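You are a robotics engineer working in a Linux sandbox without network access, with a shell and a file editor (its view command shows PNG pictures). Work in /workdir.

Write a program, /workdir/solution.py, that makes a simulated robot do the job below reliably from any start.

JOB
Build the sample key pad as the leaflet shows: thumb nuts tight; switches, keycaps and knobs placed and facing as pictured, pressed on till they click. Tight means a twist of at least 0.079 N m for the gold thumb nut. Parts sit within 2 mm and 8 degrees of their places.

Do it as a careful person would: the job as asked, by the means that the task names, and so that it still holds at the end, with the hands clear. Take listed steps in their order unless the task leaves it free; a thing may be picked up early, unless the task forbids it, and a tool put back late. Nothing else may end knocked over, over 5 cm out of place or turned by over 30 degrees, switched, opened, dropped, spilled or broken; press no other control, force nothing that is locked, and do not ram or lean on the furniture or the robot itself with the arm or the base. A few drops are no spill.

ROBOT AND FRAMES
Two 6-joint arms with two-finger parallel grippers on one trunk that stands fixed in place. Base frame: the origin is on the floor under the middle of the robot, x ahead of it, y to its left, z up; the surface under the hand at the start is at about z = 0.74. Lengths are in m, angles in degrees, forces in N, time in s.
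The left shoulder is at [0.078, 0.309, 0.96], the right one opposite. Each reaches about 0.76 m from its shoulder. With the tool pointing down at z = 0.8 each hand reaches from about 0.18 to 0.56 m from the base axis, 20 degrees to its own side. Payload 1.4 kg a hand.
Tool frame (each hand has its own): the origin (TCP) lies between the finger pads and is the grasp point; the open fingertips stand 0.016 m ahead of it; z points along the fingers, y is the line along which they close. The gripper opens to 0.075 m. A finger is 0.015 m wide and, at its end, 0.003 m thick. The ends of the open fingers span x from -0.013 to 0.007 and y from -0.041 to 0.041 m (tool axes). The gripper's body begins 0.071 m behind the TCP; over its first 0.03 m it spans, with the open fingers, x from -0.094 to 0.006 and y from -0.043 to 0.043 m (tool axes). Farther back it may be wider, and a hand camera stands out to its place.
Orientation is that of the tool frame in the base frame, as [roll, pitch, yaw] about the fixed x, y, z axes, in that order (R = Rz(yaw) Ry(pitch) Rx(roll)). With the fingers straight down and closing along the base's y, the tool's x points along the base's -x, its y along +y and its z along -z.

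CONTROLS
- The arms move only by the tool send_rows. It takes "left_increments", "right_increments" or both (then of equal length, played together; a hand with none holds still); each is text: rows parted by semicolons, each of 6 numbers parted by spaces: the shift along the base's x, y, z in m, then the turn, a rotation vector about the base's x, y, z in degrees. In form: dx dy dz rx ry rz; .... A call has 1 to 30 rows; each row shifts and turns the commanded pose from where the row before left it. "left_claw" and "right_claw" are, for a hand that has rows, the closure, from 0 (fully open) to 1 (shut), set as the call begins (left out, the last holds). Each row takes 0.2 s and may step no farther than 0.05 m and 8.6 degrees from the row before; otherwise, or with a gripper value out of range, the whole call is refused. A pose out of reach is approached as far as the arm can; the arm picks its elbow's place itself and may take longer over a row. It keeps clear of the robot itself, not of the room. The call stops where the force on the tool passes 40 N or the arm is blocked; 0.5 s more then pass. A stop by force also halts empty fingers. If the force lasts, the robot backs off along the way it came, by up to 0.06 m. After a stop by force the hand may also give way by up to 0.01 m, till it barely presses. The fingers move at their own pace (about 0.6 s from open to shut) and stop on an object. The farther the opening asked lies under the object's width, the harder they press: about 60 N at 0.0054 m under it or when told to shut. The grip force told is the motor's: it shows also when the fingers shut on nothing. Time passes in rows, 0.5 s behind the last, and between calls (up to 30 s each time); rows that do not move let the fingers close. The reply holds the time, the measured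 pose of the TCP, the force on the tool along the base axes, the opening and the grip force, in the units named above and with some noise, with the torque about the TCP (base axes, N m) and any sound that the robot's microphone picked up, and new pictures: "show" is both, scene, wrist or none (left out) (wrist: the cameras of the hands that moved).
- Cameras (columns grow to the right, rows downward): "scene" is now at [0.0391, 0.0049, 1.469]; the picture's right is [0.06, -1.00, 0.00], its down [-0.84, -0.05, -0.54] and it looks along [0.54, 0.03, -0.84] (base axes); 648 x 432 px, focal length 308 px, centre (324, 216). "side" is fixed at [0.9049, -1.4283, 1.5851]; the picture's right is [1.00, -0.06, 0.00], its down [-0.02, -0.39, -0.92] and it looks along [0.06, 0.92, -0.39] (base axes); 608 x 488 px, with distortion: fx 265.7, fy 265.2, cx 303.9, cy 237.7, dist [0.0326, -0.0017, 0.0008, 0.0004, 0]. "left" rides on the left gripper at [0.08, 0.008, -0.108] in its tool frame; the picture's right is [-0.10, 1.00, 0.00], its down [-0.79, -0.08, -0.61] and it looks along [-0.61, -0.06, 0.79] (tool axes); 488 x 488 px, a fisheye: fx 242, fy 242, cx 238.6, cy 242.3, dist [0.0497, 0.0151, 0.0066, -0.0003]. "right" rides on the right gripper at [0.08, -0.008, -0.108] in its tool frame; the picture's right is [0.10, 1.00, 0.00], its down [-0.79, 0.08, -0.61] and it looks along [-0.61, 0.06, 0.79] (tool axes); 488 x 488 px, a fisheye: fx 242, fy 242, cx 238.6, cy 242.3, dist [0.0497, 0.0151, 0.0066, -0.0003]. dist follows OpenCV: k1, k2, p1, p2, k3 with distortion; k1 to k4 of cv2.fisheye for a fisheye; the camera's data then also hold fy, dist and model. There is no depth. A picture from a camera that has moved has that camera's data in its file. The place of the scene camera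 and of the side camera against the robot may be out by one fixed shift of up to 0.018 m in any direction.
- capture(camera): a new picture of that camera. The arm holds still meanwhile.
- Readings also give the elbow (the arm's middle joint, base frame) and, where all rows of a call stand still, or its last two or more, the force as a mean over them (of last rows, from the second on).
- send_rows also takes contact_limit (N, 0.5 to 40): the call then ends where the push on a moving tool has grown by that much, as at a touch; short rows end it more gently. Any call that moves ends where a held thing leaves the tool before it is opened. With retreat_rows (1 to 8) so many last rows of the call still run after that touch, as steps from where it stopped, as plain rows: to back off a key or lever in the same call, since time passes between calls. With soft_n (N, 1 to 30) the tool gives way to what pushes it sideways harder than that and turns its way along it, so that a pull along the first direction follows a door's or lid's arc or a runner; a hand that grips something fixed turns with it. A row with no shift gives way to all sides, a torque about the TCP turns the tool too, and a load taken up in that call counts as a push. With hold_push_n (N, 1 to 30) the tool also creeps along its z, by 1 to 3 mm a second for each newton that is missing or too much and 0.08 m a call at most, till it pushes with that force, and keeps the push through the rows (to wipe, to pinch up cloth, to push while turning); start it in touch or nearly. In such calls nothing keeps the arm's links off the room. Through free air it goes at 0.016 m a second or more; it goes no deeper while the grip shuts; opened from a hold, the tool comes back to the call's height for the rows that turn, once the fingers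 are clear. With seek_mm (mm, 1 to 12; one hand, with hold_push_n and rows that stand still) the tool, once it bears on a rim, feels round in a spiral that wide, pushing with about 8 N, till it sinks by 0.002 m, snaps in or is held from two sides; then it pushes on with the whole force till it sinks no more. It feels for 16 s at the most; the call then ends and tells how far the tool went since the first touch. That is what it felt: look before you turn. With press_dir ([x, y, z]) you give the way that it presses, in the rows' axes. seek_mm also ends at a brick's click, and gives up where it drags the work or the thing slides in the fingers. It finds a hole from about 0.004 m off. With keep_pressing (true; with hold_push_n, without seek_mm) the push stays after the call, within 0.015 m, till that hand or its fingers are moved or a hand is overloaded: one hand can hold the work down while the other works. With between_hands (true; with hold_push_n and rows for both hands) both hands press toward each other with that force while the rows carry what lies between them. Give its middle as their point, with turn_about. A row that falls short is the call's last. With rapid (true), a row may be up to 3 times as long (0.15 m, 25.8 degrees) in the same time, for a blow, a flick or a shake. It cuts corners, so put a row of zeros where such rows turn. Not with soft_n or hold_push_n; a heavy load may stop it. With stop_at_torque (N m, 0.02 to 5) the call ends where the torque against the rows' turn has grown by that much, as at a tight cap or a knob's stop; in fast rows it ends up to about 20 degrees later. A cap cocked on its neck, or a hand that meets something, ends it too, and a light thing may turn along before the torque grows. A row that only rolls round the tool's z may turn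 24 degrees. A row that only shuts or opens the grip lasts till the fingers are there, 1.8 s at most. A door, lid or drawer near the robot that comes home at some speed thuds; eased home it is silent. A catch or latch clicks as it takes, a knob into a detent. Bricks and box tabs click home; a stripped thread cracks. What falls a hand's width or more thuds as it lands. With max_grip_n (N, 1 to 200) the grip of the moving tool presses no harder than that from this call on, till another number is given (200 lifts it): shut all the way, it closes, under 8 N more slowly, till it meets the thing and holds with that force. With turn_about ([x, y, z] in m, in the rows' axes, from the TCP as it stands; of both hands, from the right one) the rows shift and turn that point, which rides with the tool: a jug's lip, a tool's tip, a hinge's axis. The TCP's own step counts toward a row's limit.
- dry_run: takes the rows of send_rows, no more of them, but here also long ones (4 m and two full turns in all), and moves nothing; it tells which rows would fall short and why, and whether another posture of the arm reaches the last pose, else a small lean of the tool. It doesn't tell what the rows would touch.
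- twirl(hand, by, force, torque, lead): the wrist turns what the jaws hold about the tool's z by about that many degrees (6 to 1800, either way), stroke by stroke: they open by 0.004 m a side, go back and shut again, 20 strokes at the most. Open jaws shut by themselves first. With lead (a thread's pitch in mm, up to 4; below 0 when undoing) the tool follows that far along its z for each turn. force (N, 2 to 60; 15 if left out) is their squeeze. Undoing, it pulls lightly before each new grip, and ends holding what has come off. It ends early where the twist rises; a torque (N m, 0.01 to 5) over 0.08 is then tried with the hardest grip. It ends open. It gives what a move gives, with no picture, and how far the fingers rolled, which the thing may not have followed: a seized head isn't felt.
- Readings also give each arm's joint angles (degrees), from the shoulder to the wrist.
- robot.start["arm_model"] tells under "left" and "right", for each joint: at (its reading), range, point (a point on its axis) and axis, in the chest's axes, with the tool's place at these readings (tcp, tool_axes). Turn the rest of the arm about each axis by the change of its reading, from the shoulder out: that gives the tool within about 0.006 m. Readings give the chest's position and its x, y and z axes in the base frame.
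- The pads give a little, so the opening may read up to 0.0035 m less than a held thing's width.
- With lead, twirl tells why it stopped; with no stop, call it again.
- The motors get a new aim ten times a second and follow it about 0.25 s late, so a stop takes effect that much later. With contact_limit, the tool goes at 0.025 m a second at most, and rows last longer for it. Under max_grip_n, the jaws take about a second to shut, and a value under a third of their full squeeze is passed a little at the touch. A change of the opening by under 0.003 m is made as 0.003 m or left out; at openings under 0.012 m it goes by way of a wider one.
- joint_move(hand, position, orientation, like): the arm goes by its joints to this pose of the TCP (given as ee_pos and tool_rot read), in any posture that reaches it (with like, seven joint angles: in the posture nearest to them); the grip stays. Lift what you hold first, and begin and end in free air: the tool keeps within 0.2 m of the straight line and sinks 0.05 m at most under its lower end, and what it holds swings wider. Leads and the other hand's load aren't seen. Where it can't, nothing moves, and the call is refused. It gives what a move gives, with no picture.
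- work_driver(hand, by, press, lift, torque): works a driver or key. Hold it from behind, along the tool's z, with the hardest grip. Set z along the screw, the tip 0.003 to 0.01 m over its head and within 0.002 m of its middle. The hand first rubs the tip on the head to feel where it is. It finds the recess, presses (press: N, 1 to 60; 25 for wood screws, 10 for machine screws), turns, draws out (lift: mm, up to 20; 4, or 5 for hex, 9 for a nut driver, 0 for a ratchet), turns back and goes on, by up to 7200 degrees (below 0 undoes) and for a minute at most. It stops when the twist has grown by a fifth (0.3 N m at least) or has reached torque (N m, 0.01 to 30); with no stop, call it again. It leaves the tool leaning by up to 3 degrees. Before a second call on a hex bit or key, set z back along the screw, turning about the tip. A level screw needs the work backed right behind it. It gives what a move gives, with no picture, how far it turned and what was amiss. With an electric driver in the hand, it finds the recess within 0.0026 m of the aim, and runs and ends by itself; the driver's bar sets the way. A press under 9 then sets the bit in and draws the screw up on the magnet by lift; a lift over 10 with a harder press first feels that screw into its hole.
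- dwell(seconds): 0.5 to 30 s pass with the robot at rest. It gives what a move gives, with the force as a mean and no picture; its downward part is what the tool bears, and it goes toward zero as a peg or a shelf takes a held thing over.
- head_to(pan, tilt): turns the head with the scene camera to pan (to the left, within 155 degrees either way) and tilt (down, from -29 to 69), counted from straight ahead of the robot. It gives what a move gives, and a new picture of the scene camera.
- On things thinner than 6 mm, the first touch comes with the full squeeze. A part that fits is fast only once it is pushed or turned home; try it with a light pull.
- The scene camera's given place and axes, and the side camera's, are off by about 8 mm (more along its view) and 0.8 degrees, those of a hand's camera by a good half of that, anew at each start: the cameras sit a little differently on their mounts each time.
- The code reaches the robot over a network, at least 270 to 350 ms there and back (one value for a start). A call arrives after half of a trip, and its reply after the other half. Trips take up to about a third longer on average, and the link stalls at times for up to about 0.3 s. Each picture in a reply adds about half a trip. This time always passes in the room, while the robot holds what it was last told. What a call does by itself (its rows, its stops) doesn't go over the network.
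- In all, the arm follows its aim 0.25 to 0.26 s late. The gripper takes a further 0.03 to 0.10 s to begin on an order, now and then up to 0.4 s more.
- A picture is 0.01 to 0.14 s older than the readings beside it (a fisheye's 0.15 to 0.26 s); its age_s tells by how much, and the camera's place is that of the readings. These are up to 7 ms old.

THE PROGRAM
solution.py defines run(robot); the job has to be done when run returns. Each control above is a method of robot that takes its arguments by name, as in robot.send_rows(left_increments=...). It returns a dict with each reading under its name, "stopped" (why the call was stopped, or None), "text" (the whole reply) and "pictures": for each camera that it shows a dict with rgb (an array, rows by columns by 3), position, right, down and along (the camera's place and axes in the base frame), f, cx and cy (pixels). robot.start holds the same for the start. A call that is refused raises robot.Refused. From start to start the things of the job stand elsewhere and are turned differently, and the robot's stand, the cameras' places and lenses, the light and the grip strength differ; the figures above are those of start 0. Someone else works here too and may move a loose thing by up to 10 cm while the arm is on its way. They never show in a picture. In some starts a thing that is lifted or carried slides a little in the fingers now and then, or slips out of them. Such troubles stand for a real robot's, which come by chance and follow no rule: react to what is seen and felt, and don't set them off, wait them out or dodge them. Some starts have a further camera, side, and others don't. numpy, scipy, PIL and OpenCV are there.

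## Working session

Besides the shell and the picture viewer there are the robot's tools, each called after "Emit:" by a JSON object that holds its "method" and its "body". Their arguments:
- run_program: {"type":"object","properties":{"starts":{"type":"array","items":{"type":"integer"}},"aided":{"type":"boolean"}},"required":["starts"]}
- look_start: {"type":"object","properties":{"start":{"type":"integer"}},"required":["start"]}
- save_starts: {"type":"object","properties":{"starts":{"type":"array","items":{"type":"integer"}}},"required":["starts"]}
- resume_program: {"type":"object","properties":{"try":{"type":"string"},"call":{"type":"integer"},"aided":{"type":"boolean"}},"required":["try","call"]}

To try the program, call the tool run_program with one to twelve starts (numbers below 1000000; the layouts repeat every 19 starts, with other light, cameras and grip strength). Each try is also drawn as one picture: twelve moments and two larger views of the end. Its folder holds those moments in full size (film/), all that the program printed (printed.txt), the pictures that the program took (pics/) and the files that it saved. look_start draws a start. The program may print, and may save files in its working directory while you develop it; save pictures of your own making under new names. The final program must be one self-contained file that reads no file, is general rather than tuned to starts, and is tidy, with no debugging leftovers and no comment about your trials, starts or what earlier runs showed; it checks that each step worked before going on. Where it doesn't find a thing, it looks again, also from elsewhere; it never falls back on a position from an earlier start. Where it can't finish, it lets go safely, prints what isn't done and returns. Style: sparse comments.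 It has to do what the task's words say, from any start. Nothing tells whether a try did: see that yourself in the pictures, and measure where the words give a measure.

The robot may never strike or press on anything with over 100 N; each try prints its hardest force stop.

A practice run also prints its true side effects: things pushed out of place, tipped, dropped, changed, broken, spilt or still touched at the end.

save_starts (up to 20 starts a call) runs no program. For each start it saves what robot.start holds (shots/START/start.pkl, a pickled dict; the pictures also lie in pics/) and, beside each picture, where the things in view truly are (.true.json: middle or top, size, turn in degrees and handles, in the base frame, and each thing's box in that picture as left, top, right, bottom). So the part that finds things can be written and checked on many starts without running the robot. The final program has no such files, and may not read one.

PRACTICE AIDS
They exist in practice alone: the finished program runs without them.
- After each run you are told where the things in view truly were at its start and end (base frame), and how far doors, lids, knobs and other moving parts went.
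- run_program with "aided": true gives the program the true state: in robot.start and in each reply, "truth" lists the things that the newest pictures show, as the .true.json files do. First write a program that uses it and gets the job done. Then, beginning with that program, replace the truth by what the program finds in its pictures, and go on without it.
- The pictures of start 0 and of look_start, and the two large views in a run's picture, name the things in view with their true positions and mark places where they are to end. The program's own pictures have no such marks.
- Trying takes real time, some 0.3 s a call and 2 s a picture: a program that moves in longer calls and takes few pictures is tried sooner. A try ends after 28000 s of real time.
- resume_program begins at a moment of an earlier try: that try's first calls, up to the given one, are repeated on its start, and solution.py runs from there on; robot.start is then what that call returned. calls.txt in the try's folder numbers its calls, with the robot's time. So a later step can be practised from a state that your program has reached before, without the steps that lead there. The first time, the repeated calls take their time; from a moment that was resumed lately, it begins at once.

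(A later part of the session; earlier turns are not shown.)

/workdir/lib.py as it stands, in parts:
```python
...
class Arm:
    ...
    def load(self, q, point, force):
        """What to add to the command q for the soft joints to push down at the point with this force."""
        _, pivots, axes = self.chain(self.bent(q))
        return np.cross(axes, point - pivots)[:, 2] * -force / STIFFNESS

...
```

View /workdir/runs/068_start271/film.png

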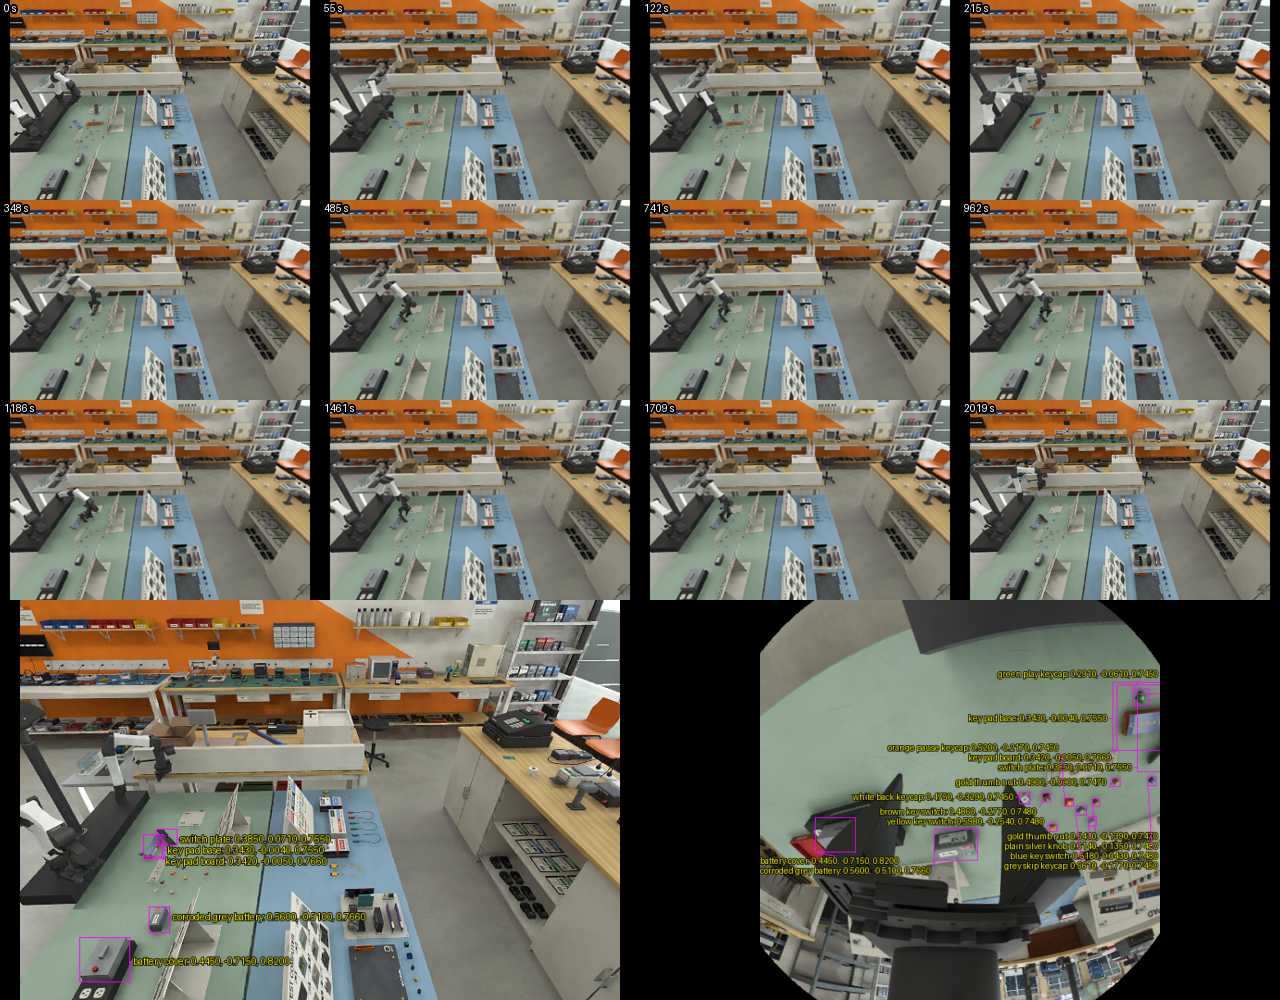

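View /workdir/runs/068_start275/film.png

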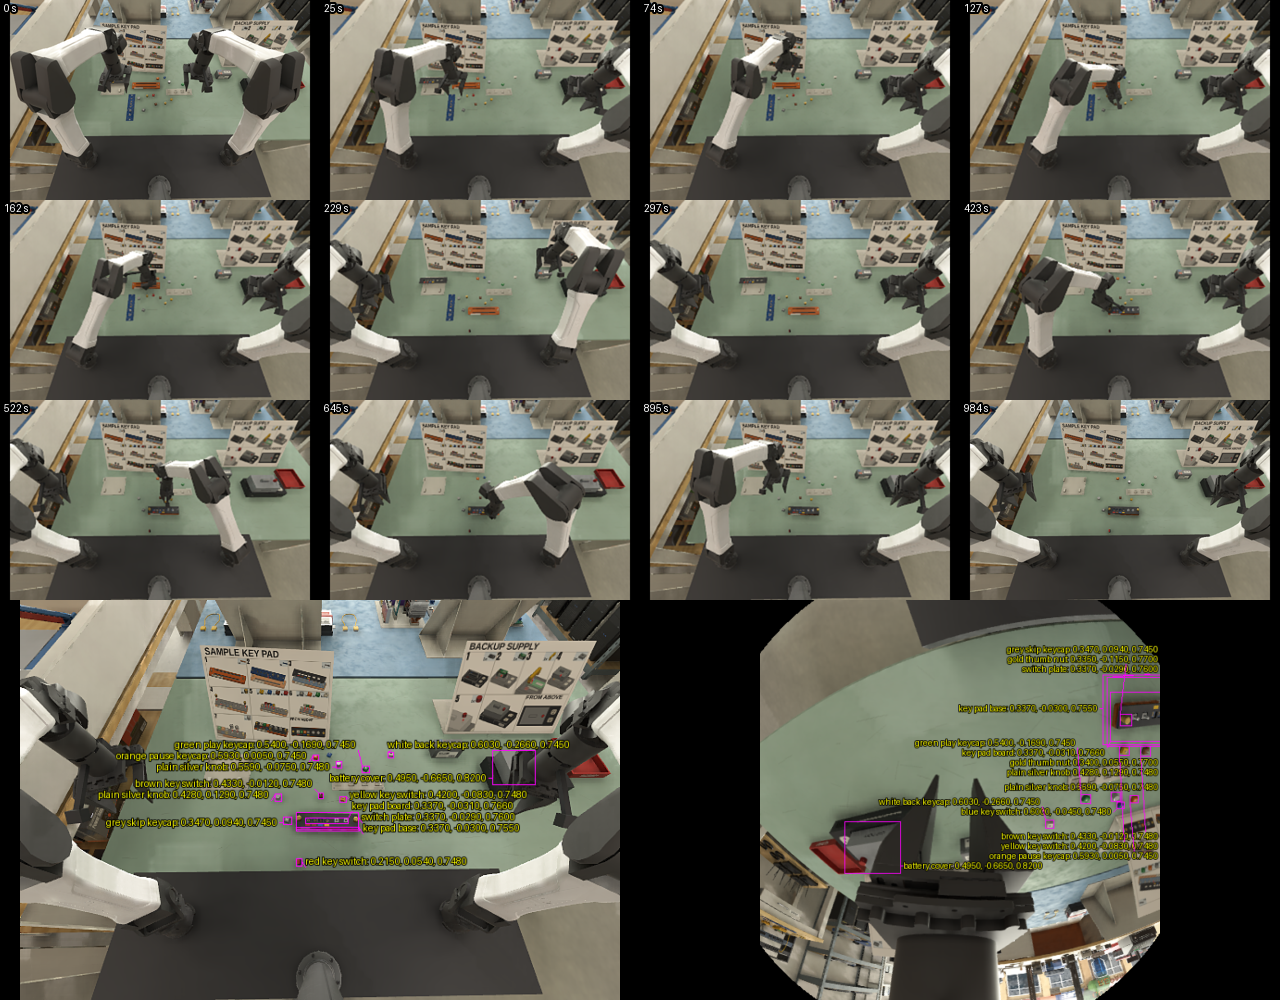

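```bash
cd /workdir; cat > w1.py <<'E'
import sys,os,cv2,numpy as np,json
run,a,b=sys.argv[1],int(sys.argv[2]),int(sys.argv[3]); step=int(sys.argv[4]) if len(sys.argv)>4 else 1
fs=sorted([f for f in os.listdir(f'runs/{run}/pics') if f.endswith('.png') and ('left' in f or 'right' in f)],key=lambda f:int(f.split('_')[0]))
fs=[f for f in fs if a<=int(f.split('_')[0])<=b][::step]
print(len(fs))
ims=[]
for f in fs[:42]:
    im=cv2.imread(f'runs/{run}/pics/{f}')[60:400,74:414][::-1,::-1]; im=cv2.resize(im,(240,240),interpolation=cv2.INTER_AREA)
    j=json.load(open(f'runs/{run}/pics/{f[:-4]}.json'))
    cv2.putText(im,f[:-4]+' %.2f %.2f %.2f'%tuple(j['position']),(2,12),0,.42,(0,255,255),1); ims.append(im)
while len(ims)%7: ims.append(ims[0]*0)
cv2.imwrite('v/a.png',np.vstack([np.hstack(ims[i:i+7]) for i in range(0,len(ims),7)]))
E
ls runs/068_start271/pics | tail -3; awk '$2>300 && $2<560' runs/068_start271/calls.txt | awk '{printf "%s:%s:%s ",$1,$2,substr($4,1,4)}'; echo; grep -c capture runs/068_start271/calls.txt;  awk '$4=="capture"{n++; if($2>300 && !p){print n,$0;p=1}; if($2>560 && !q){print n,$0;q=1}}' runs/068_start271/calls.txt; cat runs/068_start271/pics/100_*.json
```

```text
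997_left.png
999_left.json
999_left.png
143:301.3:send 144:303.1:send 145:303.4:capt 146:304.9:send 147:307.6:send 148:308.6:join 149:313.2:send 150:313.5:capt 151:314.0:capt 152:321.1:send 153:321.5:capt 154:324.4:send 155:324.7:capt 156:327.0:send 157:327.4:capt 158:329.7:send 159:330.0:capt 160:332.4:send 161:332.7:capt 162:335.2:send 163:335.5:capt 164:338.0:send 165:338.4:capt 166:339.9:send 167:341.3:send 168:345.1:send 169:345.4:capt 170:348.4:send 171:348.7:capt 172:351.0:send 173:351.4:capt 174:353.7:send 175:354.0:capt 176:356.3:send 177:356.6:capt 178:359.1:send 179:359.4:capt 180:362.0:send 181:362.3:capt 182:363.8:send 183:365.2:send 184:369.6:send 185:369.9:capt 186:372.9:send 187:373.2:capt 188:375.5:send 189:375.8:capt 190:378.2:send 191:378.5:capt 192:380.9:send 193:381.2:capt 194:383.8:send 195:384.1:capt 196:386.6:send 197:386.9:capt 198:388.4:send 199:389.9:send 200:393.7:send 201:394.0:capt 202:397.0:send 203:397.3:capt 204:399.3:send 205:401.0:send 206:401.3:capt 207:402.9:send 208:408.5:send 209:409.5:join 210:412.0:send 211:412.4:capt 212:412.9:capt 213:417.3:send 214:417.7:capt 215:420.6:send 216:421.0:capt 217:423.6:send 218:424.0:capt 219:426.0:send 220:427.6:send 221:427.9:capt 222:429.5:send 223:432.5:send 224:433.5:join 225:435.7:send 226:436.0:capt 227:436.6:capt 228:441.1:send 229:441.5:capt 230:444.2:send 231:444.6:capt 232:446.9:send 233:447.3:capt 234:449.8:send 235:450.1:capt 236:452.8:send 237:453.2:capt 238:455.9:send 239:456.2:capt 240:459.1:send 241:459.4:capt 242:460.9:send 243:462.6:send 244:466.3:send 245:466.6:capt 246:467.2:capt 247:469.9:send 248:470.4:capt 249:472.9:send 250:473.3:capt 251:475.6:send 252:476.0:capt 253:478.7:send 254:479.1:capt 255:481.9:send 256:482.2:capt 257:485.1:send 258:485.5:capt 259:487.1:send 260:488.7:send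 261:492.4:send 262:492.7:capt 263:495.5:send 264:495.9:capt 265:498.2:send 266:498.5:capt 267:501.0:send 268:501.4:capt 269:503.9:send 270:504.3:capt 271:506.9:send 272:507.3:capt 273:510.2:send 274:510.6:capt 275:512.2:send 276:513.8:send 277:518.3:send 278:518.6:capt 279:521.5:send 280:521.9:capt 281:524.5:send 282:524.8:capt 283:527.3:send 284:527.6:capt 285:530.3:send 286:530.7:capt 287:533.4:send 288:533.8:capt 289:536.7:send 290:537.0:capt 291:538.5:send 292:540.2:send 293:544.0:send 294:544.4:capt 295:547.2:send 296:547.6:capt 297:549.9:send 298:550.2:capt 299:552.8:send 300:553.1:capt 301:555.7:send 302:556.0:capt 303:558.7:send 304:559.1:capt 
535
76 145 303.4 s capture
146 306 562.3 s capturecat: 'runs/068_start271/pics/100_*.json': No such file or directory
```

```bash
cd /workdir; ls runs/068_start271/pics | sort -n | grep png | head -12 | tr '\n' ' '; ls runs/068_start271/pics | sort -n | grep png | sed -n '60,125p' | tr '\n' ' '; ls runs/068_start271/pics | sort -n | tail -2;  awk '$2>230 && $2<315' runs/068_start271/calls.txt | awk '{printf "%s:%s:%s ",$1,$2,substr($4,1,4)}'; cat src/d_arm.py
```

```text
000_left.png 000_right.png 000_scene.png 000_side.png 004_left.png 005_left.png 007_left.png 008_left.png 011_left.png 012_left.png 014_left.png 016_left.png 122_right.png 123_right.png 126_right.png 127_right.png 129_right.png 130_right.png 133_right.png 134_right.png 136_right.png 137_right.png 139_right.png 140_right.png 144_left.png 146_left.png 149_left.png 154_left.png 160_left.png 164_left.png 166_left.png 169_left.png 172_left.png 178_left.png 179_left.png 181_left.png 183_left.png 185_left.png 188_left.png 190_left.png 192_left.png 194_left.png 198_left.png 201_left.png 203_left.png 205_left.png 207_left.png 209_left.png 211_left.png 216_left.png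 218_left.png 220_left.png 222_left.png 224_left.png 226_left.png 228_left.png 233_left.png 235_left.png 238_left.png 244_left.png 245_left.png 247_left.png 249_left.png 251_left.png 254_left.png 260_left.png 261_left.png 263_left.png 265_left.png 267_left.png 269_left.png 271_left.png 273_left.png 276_left.png 280_left.png 281_left.png 283_left.png 285_left.png 1255_left.json
1255_left.png
112:233.7:send 113:234.0:capt 114:234.5:capt 115:237.8:send 116:238.1:capt 117:238.6:capt 118:251.6:send 119:257.1:send 120:257.5:capt 121:260.4:send 122:260.8:capt 123:262.2:send 124:264.0:send 125:264.3:capt 126:265.8:send 127:270.6:send 128:272.2:send 129:272.5:capt 130:275.0:send 131:277.7:send 132:280.7:send 133:282.8:send 134:283.2:capt 135:284.7:send 136:285.9:send 137:287.8:send 138:288.1:capt 139:295.5:send 140:295.9:capt 141:298.9:send 142:299.3:capt 143:301.3:send 144:303.1:send 145:303.4:capt 146:304.9:send 147:307.6:send 148:308.6:join 149:313.2:send 150:313.5:capt 151:314.0:capt 

# ---------------------------------------------------------------- arms

JOINTS = [0, 1, 3, 4, 5, 6]
DOWN = np.diag([-1., 1., -1.])
TIP = np.array([2, 0, 16]) * MM
OPEN = 0.075
BODY = np.array([[-44, 0, -165], [76, 0, -117], [-94, 45, -70], [-94, -45, -70], [0, 70, -70], [0, -70, -70]]) * MM
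CAL_SIGMA = np.r_[np.radians([1.5, 1.5, 2, 4, 2, 2.5]), np.radians([3, 3, 5]), [3 * MM] * 3, np.radians([.5] * 3)]
LAG = np.radians([.2, .6, .33, .15, .37, .33])
STIFFNESS = np.array([80., 80, 80, 10, 10, 10])


def facing(heading, pitch=0, roll=0):
    """Fingers down, the camera behind them as seen along the heading; pitch swings them forward."""
    return rz(heading) @ ry(-pitch) @ rx(roll) @ DOWN


class Stuck(Exception):
    """A step did not work out."""


class Arm:
    """Joint angles are as read; tool and camera poses are the true ones, by the calibration."""

    def __init__(self, robot, side):
        self.robot, self.side, self.sign = robot, side, 1 if side == 'left' else -1
        start = robot.start
        model, chest = start['arm_model'][side], np.array(start['chest position'])
        self.home, self.limits = np.radians(model['at'])[JOINTS], np.radians(model['range'])[JOINTS]
        self.pivots, self.axes = np.array(model['point'])[JOINTS] + chest, unit(np.array(model['axis'])[JOINTS])
        self.flange = pose(model['tcp'] + chest, Rotation.from_matrix(np.transpose(model['tool_axes'])).as_matrix())
        self.stopped, self.adrift, self.clicks = False, False, 0
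        self.read(start)
        self.mount = inv(self.chain(self.q)[0]) @ View(start['pictures'][side]).told
        self.grip = inv(self.mount)
        self.cal = np.zeros(15)
        self.held = self.hold = self.taken = None
        self.believe(self.q)

    def chain(self, q):
        R, t, pivots, axes = np.eye(3), np.zeros(3), np.zeros((6, 3)), np.zeros((6, 3))
        for j in range(6):
            pivots[j], axes[j] = R @ self.pivots[j] + t, R @ self.axes[j]
            R = R @ turn(self.axes[j] * (q[j] - self.home[j]))
            t = pivots[j] - R @ self.pivots[j]
        return pose(t, R) @ self.flange, pivots, axes

    def levers(self, q):
        """How gravity loads the shoulder, the elbow and the wrist."""
        T, pivots, axes = self.chain(q)
        return np.cross(axes[1:4], carry(T, [-.03, 0, -.1]) - pivots[1:4])[:, 2] + [.3, .2, 0]

    def bent(self, q, levers=None):
        return q + self.cal[:6] + np.r_[0, self.cal[6:9] * (self.levers(q) if levers is None else levers), 0, 0]

    def camera(self, q):
        return nudge(self.chain(self.bent(q))[0] @ self.mount, self.cal[9:])

    def tool(self, q=None):
        return self.camera(self.q if q is None else q) @ self.grip

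    def nominal(self, T, q):
        """Joint angles near q that put the uncalibrated tool at T, or None."""
        q = q.copy()
        for _ in range(25):
            now, pivots, axes = self.chain(q)
            error = np.r_[T[:3, 3] - now[:3, 3], rotvec(T[:3, :3] @ now[:3, :3].T)]
            if np.abs(error).max() < 1e-6:
                return q
            J = np.vstack([np.cross(axes, now[:3, 3] - pivots).T, axes.T])
            step = np.linalg.solve(J.T @ J + 1e-7 * np.eye(6), J.T @ error)
            q += step * min(1, .5 / np.abs(step).max())
            q[2] = max(q[2], np.radians(16))
        return None

    def solve(self, T, seed=None):
        """Joint angles that put the true tool at T, or None."""
        goal = T @ inv(nudge(self.mount, self.cal[9:]) @ self.grip)
        if seed is None:
            wrist = carry(goal, BODY[0]) - self.pivots[0]
            heading = np.arctan2(wrist[1], wrist[0])
            local = turn(-heading * UP) @ goal[:3, :3]
            roll = np.arctan2(local[1, 0], local[1, 1])
            seed = np.r_[-self.sign * heading, np.radians([40, 70, 55, 90]), self.sign * -roll]
        bent = self.nominal(goal, seed)
        if bent is None:
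            return None
        q = bent - self.cal[:6]
        for _ in range(2):
            q = q + bent - self.bent(q)
        return q

    def slack(self, q):
        """Degrees to the nearest joint limit or to the stretched elbow."""
        return np.degrees(min((q - self.limits[:, 0]).min(), (self.limits[:, 1] - q).min(), q[2] - np.radians(18)))

    def within(self, q):
        return np.clip(q, *(self.limits + [.005, -.005]).T)

    def may_reach(self, T):
        """Whether the hand at T is clear of the bench and the stand, and not plainly too far off or turned too far."""
        body = carry(T, BODY)
        wrist = body[0] - self.pivots[0]
        at_stand = (body[:, 0] < np.where(BODY[:, 0] > 0, .219, .195)) & (body[:, 2] < .9)
        return body[:, 2].min() > TABLE + .021 and not at_stand.any() and \
            np.hypot(*wrist[:2]) < .615 and unit(wrist[:2]) @ unit(T[1::-1, 1] * [1, -1]) > -.8

    def reaches(self, T, margin=5):
        """The joint angles for T if it is safely within reach."""
        q = self.solve(T) if self.may_reach(T) else None
        return q if q is not None and self.slack(q) > margin else None

    def read(self, reply):
        self.reply, name = reply, self.side + '_'
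        q = np.radians(reply[name + 'joint angles'])[JOINTS]
        T, pivots, axes = self.chain(q)
        R = Rotation.from_euler('xyz', reply[name + 'tool_rot'], degrees=True).as_matrix()
        J = np.vstack([np.cross(axes, T[:3, 3] - pivots).T * 15, axes.T, np.eye(6)])
        error = np.r_[(reply[name + 'ee_pos'] - T[:3, 3]) * 15, rotvec(R @ T[:3, :3].T), np.zeros(6)]
        self.q = q + np.linalg.lstsq(J, error, rcond=None)[0]
        self.width, self.force = reply[name + 'width'], np.array(reply[name + 'ft_force'])
        self.listen(reply)

    def listen(self, reply):
        """A push fit snaps as it goes home and pops as it comes off."""
        heard = ' '.join(line for line in reply.get('text', '').splitlines() if 'heard' in line)
        self.clicks += heard.count('snap') - heard.count('pop')

    def send(self, commands, claw=None, **options):
        """Play joint-space commands as rows."""
        commands, rows, pace = self.within(commands), [], 3 if options.get('rapid') else 1
        for q in commands:
            T = self.chain(q)[0]
            while True:
                step = np.r_[(T - self.aim)[:3, 3], np.degrees(rotvec(T[:3, :3] @ self.aim[:3, :3].T))]
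                n = int(max(np.linalg.norm(step[:3]) / .048, np.linalg.norm(step[3:]) / 8.4) / pace) + 1
                step = np.r_[(step[:3] / n).round(4), (step[3:] / n).round(2)]  # the robot keeps no more digits
                self.aim = pose(self.aim[:3, 3] + step[:3], turn(np.radians(step[3:])) @ self.aim[:3, :3])
                rows.append(' '.join('%.4f' % v for v in step))
                if n == 1:
                    break
        self.command = commands[-1].copy()
        if claw is not None:
            options[self.side + '_claw'] = float(np.clip(1 - claw / OPEN, 0, 1))
        for k in range(0, len(rows), 30):
            options[self.side + '_increments'] = ';'.join(rows[k:k + 30])
            self.read(self.robot.send_rows(**options))
            self.stopped = bool(self.reply['stopped']) or 'out of reach' in self.reply['text']
            if self.stopped:
                return self.resync()

    def believe(self, command):
        self.command, self.aim = command.copy(), self.chain(command)[0]

    def resync(self):
        """A stop leaves the commanded pose unknown: command the present one outright."""
        q = self.within(self.q)
        T = self.chain(q)[0]
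        angles = Rotation.from_matrix(T[:3, :3]).as_euler('xyz', degrees=True)
        try:
            self.read(self.robot.joint_move(hand=self.side, position=T[:3, 3].round(4).tolist(),
                                            orientation=angles.round(2).tolist(),
                                            like=np.degrees(np.insert(q, 2, 0)).round(1).tolist()))
            self.adrift = False
        except self.robot.Refused:
            self.adrift = True
        self.believe(q)

    def path(self, q, T, step):
        """Joint angles on a way from q to T that does not dip under the straight line; fast ones ease in and out."""
        goal = self.solve(T)
        if goal is None or self.slack(goal) < 0:
            raise Stuck('the %s arm cannot reach there' % self.side)
        now, far = self.tool(q), np.degrees(np.abs(goal - q).max())
        d = offset(now, T)
        fast = step > .01
        n = int((1 + .3 * fast) * max(np.linalg.norm(d[:3]) / step, far / 7)) + 1 + fast
        shares, way = np.arange(1, n) / n, []
        for s in (1 - np.cos(np.pi * shares)) / 2 if fast else shares:
            between = q + s * (goal - q)
            S = nudge(now, s * d) if far < 25 else self.tool(between)
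            S[2, 3] = max(S[2, 3], now[2, 3] + s * (T[2, 3] - now[2, 3]))
            better = self.solve(S, between)
            way.append(between if better is None or self.slack(better) < 0 else better)
        return way + [goal]

    def lead(self, way):
        """Commands that run ahead of the way by what friction holds each joint back."""
        commands, last, play = [], self.q, np.zeros(6)
        for q in way:
            play = np.clip(play + (q - last) / np.radians(.25), -1, 1)
            commands.append(q + play * LAG)
            if self.held and self.held.spec.weight:
                commands[-1] -= self.load(q, carry(self.tool(q), self.hold[:3, 3]), self.held.spec.weight)
            last = q
        return commands

    def go(self, *poses, step=.04, **options):
        way = [self.q]
        for T in poses:
            way += self.path(way[-1], T, step)
        commands = self.lead(way[1:])
        self.send(commands + commands[-1:], **options)
        if self.stopped:
            raise Stuck('the %s arm was stopped on its way' % self.side)
        if step > .01 and self.adrift:
            self.resync()
            self.send(self.lead(way[-1:]) * 2)
        if step > .01 and np.abs(self.q - way[-1]).max() > np.radians(1.5):
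            self.read(self.robot.dwell(seconds=.5))

    def load(self, q, point, force):
        """What to add to the command q for the soft joints to push down at the point with this force."""
        _, pivots, axes = self.chain(self.bent(q))
        return np.cross(axes, point - pivots)[:, 2] * -force / STIFFNESS

    def press(self, point, force):
        """Bear down from where the hand stands."""
        dq = self.load(self.q, point, force)
        goal = self.q + dq + LAG * [0, 1, 1, 0, 0, 0] * np.sign(dq)
        self.send([self.command + s * (goal - self.command) for s in (.25, .5, .75, 1, 1, 1)])

    def relax(self):
        """Take the push off gently, so that the hand does not spring back."""
        steps = 2 + int(np.abs(self.command - self.q)[:3].max() > np.radians(2)) * 4
        self.send([self.q + (1 - s) ** 2 * (self.command - self.q) for s in np.linspace(0, 1, steps + 1)[1:]])

    def spin(self, start, axis, first, last, push, step, wait=0, **options):
        """Turn the tool, which stood at start, about the upright through axis, pushing down."""
        way = [self.q]
        for angle in np.linspace(first, last, int(abs(last - first) / step) + 2)[1:]:
            q = self.solve(pose(axis, rz(angle)) @ pose(-axis) @ start, way[-1])
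            if q is None or self.slack(q) < 0:
                raise Stuck('the %s wrist cannot turn there' % self.side)
            way.append(q)
        commands = [c + self.load(c, axis, push) for c in self.lead(way[1:])]
        self.send([self.q] * wait + commands, **options)

    def bearing(self, point):
        return np.degrees(np.arctan2(*(point[:2] - self.pivots[0, :2])[::-1]))

    def viewpoint(self, point, swing, lean=0, height=.23):
        """A pose within reach that has the point in the clear part of the picture, or None."""
        bearing = self.bearing(point)
        for more in range(0, 50, 5):
            R = rz(bearing) @ ry(-lean - more) @ facing(swing * self.sign)
            sight = R @ unit([-.17, 0, 1])
            T = pose(point + sight * height / sight[2] - R @ self.mount[:3, 3], R)
            if self.reaches(T) is not None:
                return T
        return None

    def above(self, T, height):
        """T raised to the height, and drawn in toward the shoulder as far as need be."""
        S = lifted(T, max(0, height - T[2, 3]))
        inward = unit((self.pivots[0] - T[:3, 3]) * [1, 1, 0])
        for k in range(12):
            if self.reaches(pose(k * .01 * inward) @ S, 2) is not None:
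                return pose(k * .01 * inward) @ S
        return S

    def jaws(self, width, force=200):
        self.send([self.q] * 2, claw=width, max_grip_n=force)

    def dropped(self):
        return self.held is not None and self.width < (self.held.spec.width - 4.5) * MM

    def snap(self):
        reply = self.robot.capture(camera=self.side)
        self.listen(reply)
        view = View(reply['pictures'][self.side])
        view.arm, view.q = self, self.q
        view.hand = moved(hand_shape(self.width).solids, self.grip)
        return view

    def steady_snap(self):
        """A picture taken once the hand has stopped swaying and nothing in sight moves."""
        view = self.snap()
        for _ in range(5):
            last, view = view, self.snap()
            a, b = (cv2.GaussianBlur(v.rgb.mean(2, np.float32), (0, 0), 1.2) for v in (last, view))
            if np.percentile(np.abs(a / a.mean() - b / b.mean()), 99.8) < .3:
                break
        return view

    def find_fingers(self, views):
        """Where the open fingers are in the camera's frame."""
        shape, sigma = hand_shape(self.width, edges=True), spread(4, .05)
        tips = Shape().add(shape)
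        keep = shape.points[:, 2] > 13 * MM
        for name in ('points', 'along', 'face1', 'face2', 'smooth'):
            setattr(tips, name, np.repeat(getattr(shape, name)[keep], 2, 0))
        tips.solids = []
        shape.add(tips)
        fits = sorted((v.locate(shape, inv(self.mount), sigma, [], 6) for v in views), key=lambda f: -f.quality)
        good = [offset(inv(self.mount), f.T) for f in fits if f.quality > fits[0].quality - .1]
        self.grip = nudge(inv(self.mount), np.median(good, 0))
        for view in views:
            view.hand = moved(hand_shape(self.width).solids, self.grip)
```

```bash
cd /workdir; python3 w1.py 068_start271 160 254
```

```text
37
```

View /workdir/v/a.png

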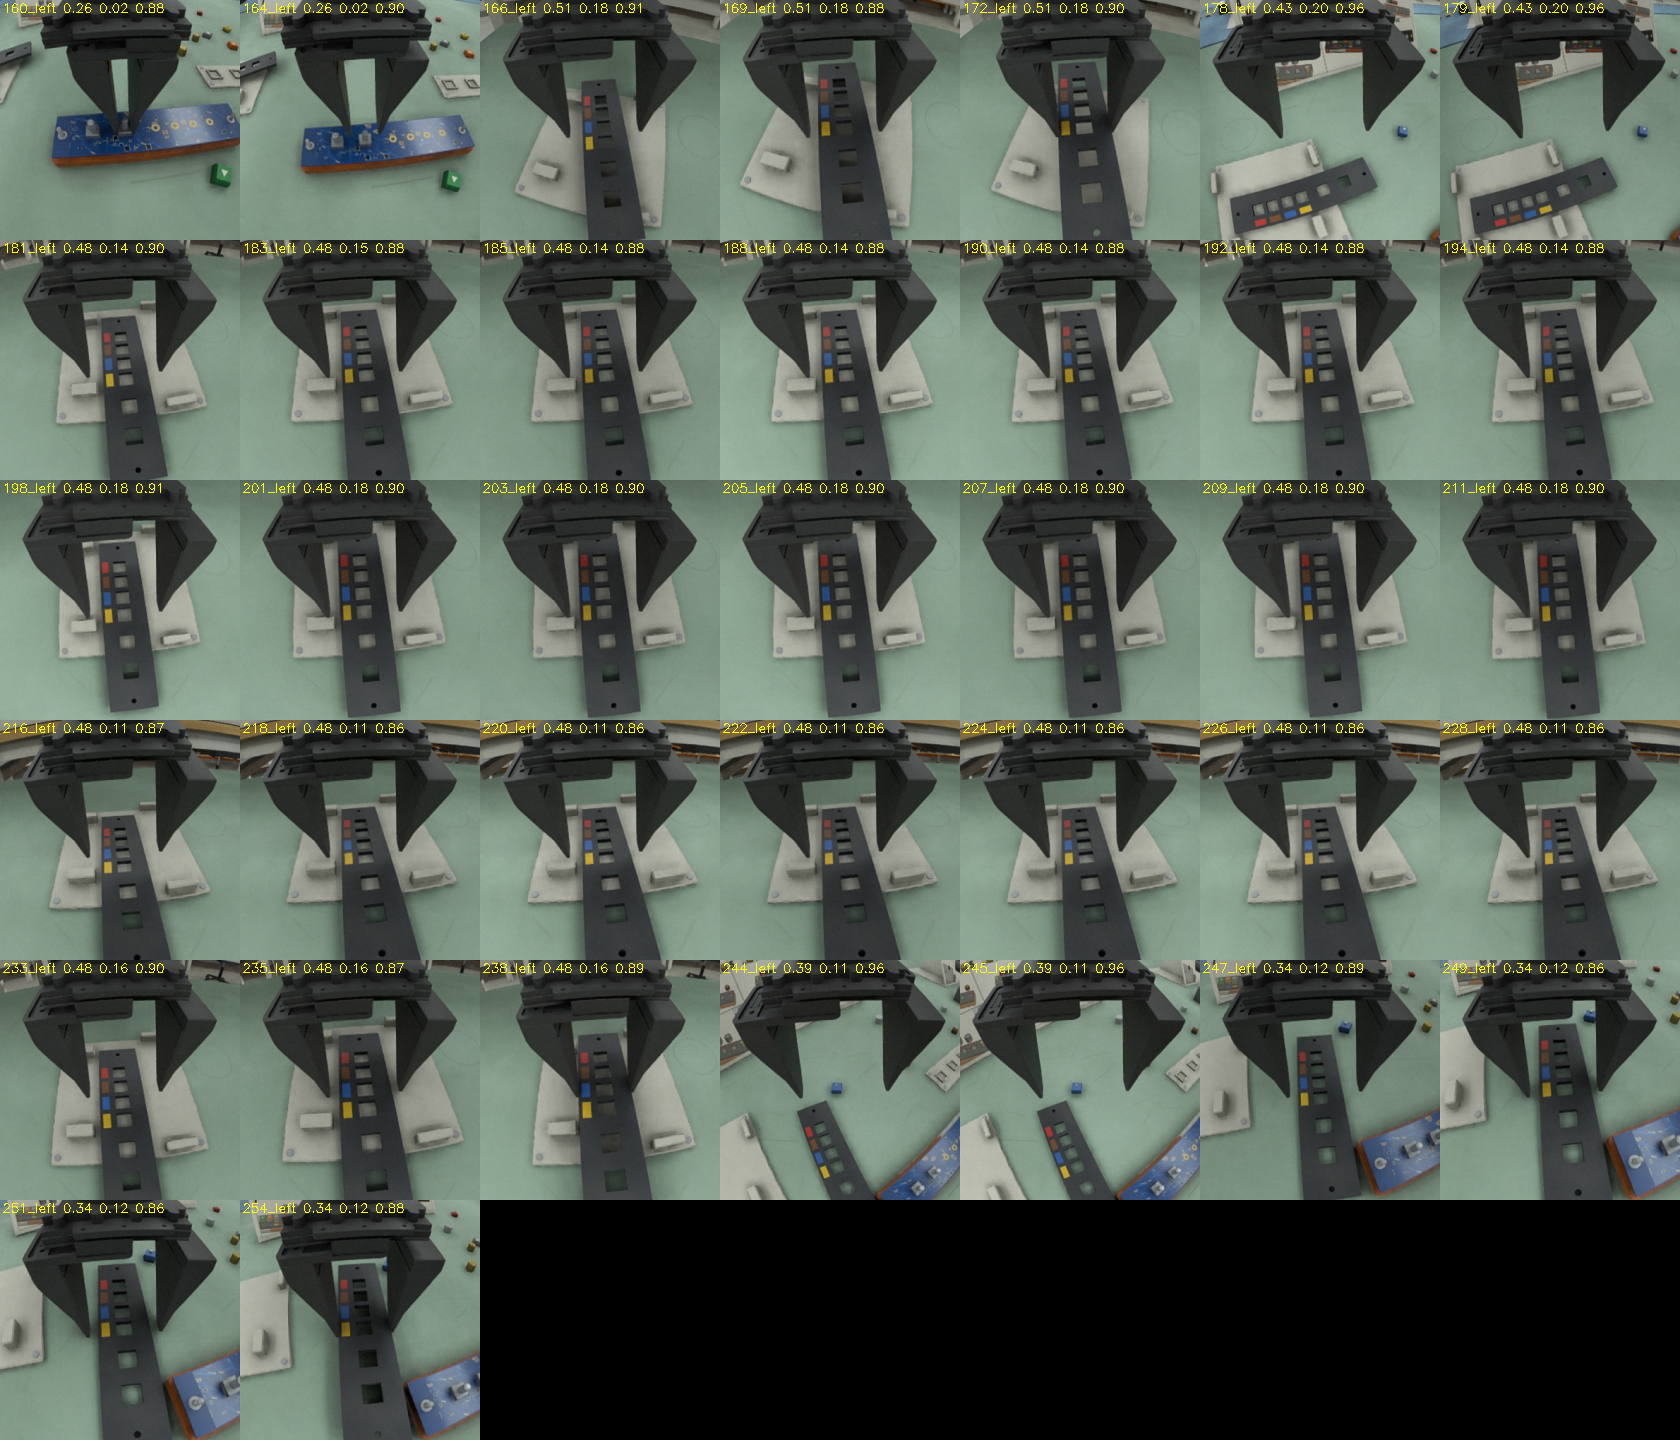

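```bash
cd /workdir; python3 w1.py 068_start271 255 360
```

```text
44
```

View /workdir/v/a.png

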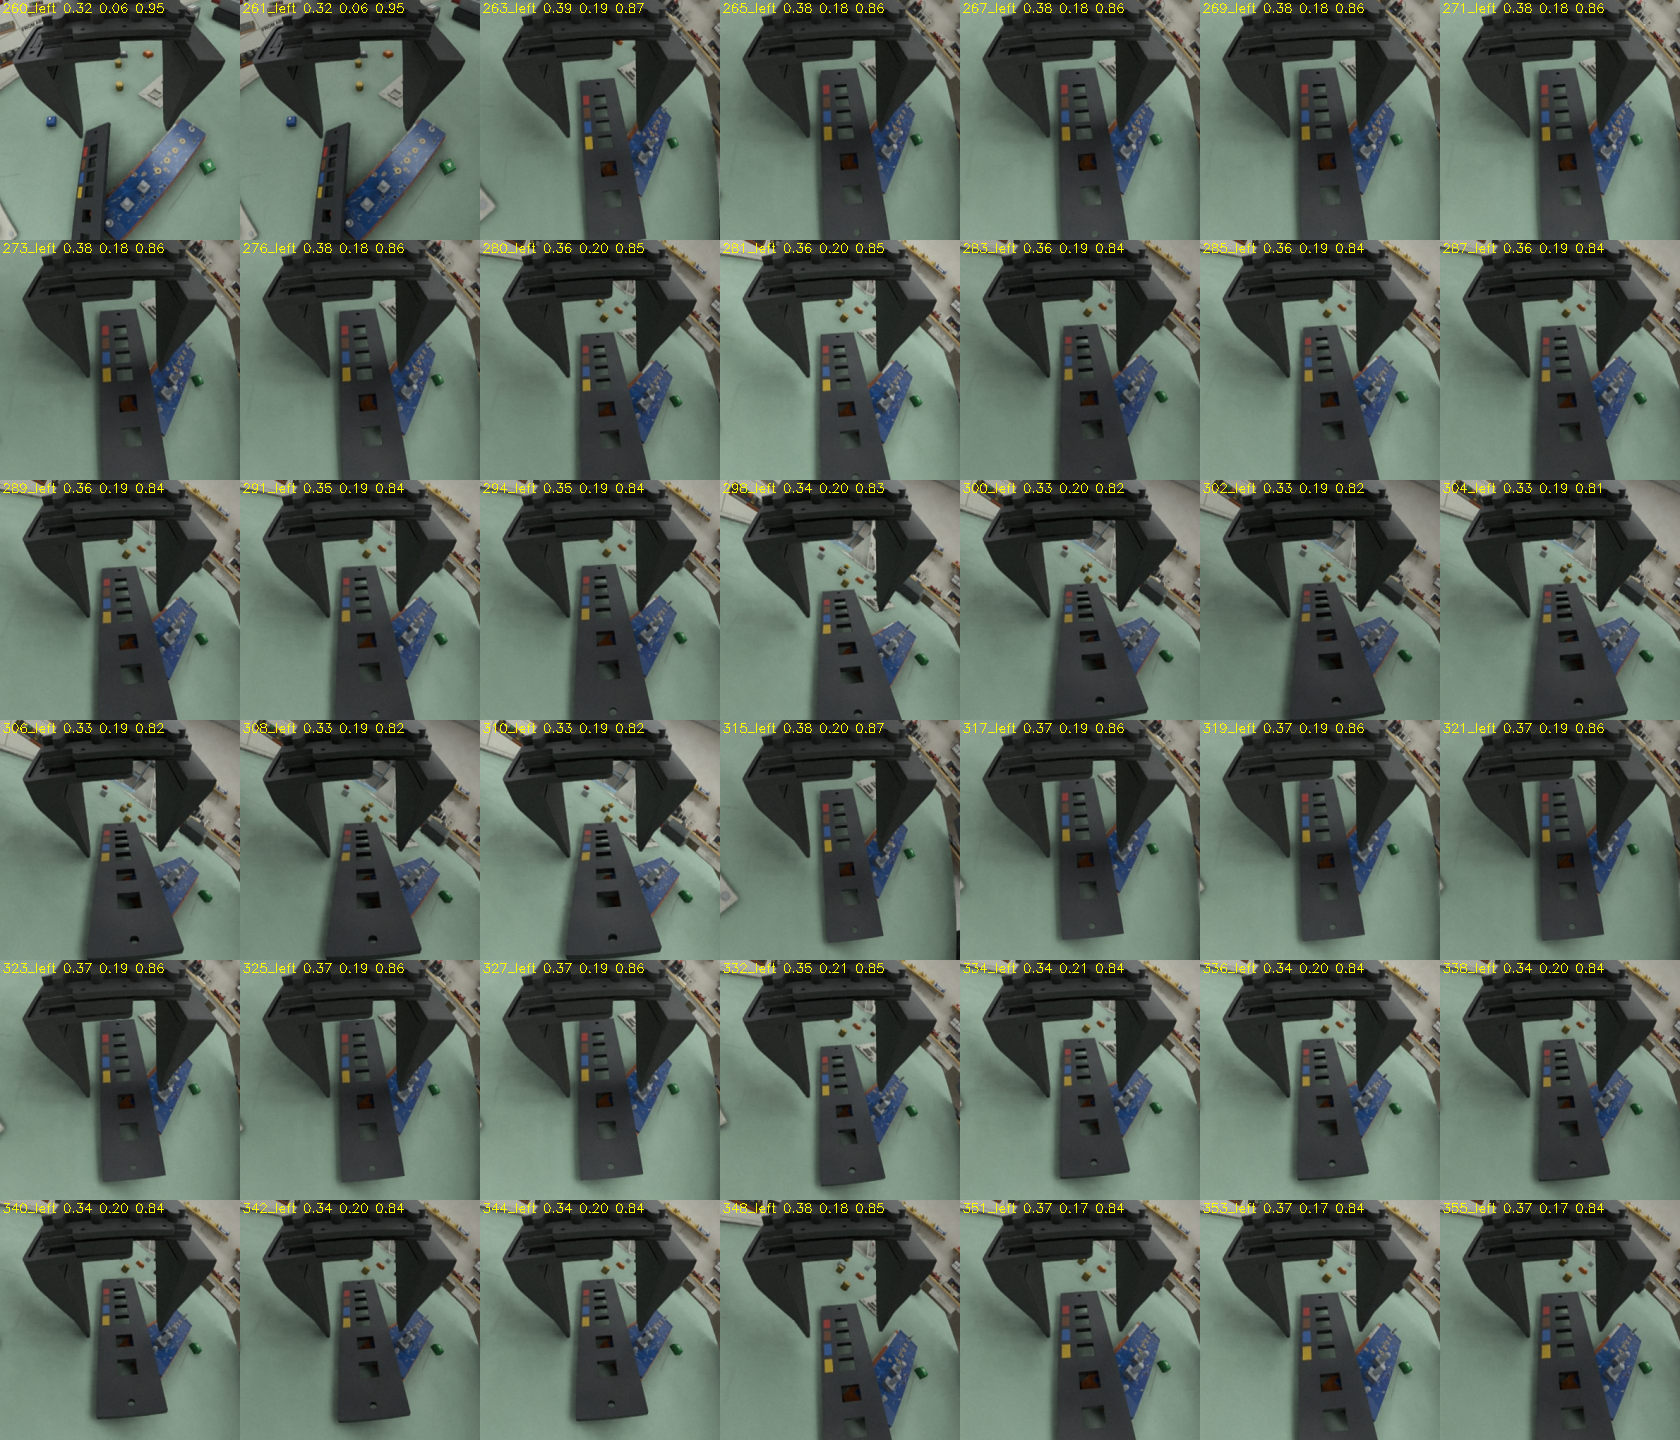

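```bash
cd /workdir; grep -n joint_move runs/068_start2*/calls.txt | awk -F'[:/ ]' '{print $2,$5,$6}' | tr '\n' ';'; echo; python3 w1.py 068_start275 60 175
```

```text
068_start265 146 309.7;068_start266 105 211.4;068_start271 148 308.6;068_start271 209 409.5;068_start271 224 433.5;068_start272 56 115.0;068_start275 80 173.7;
52
```

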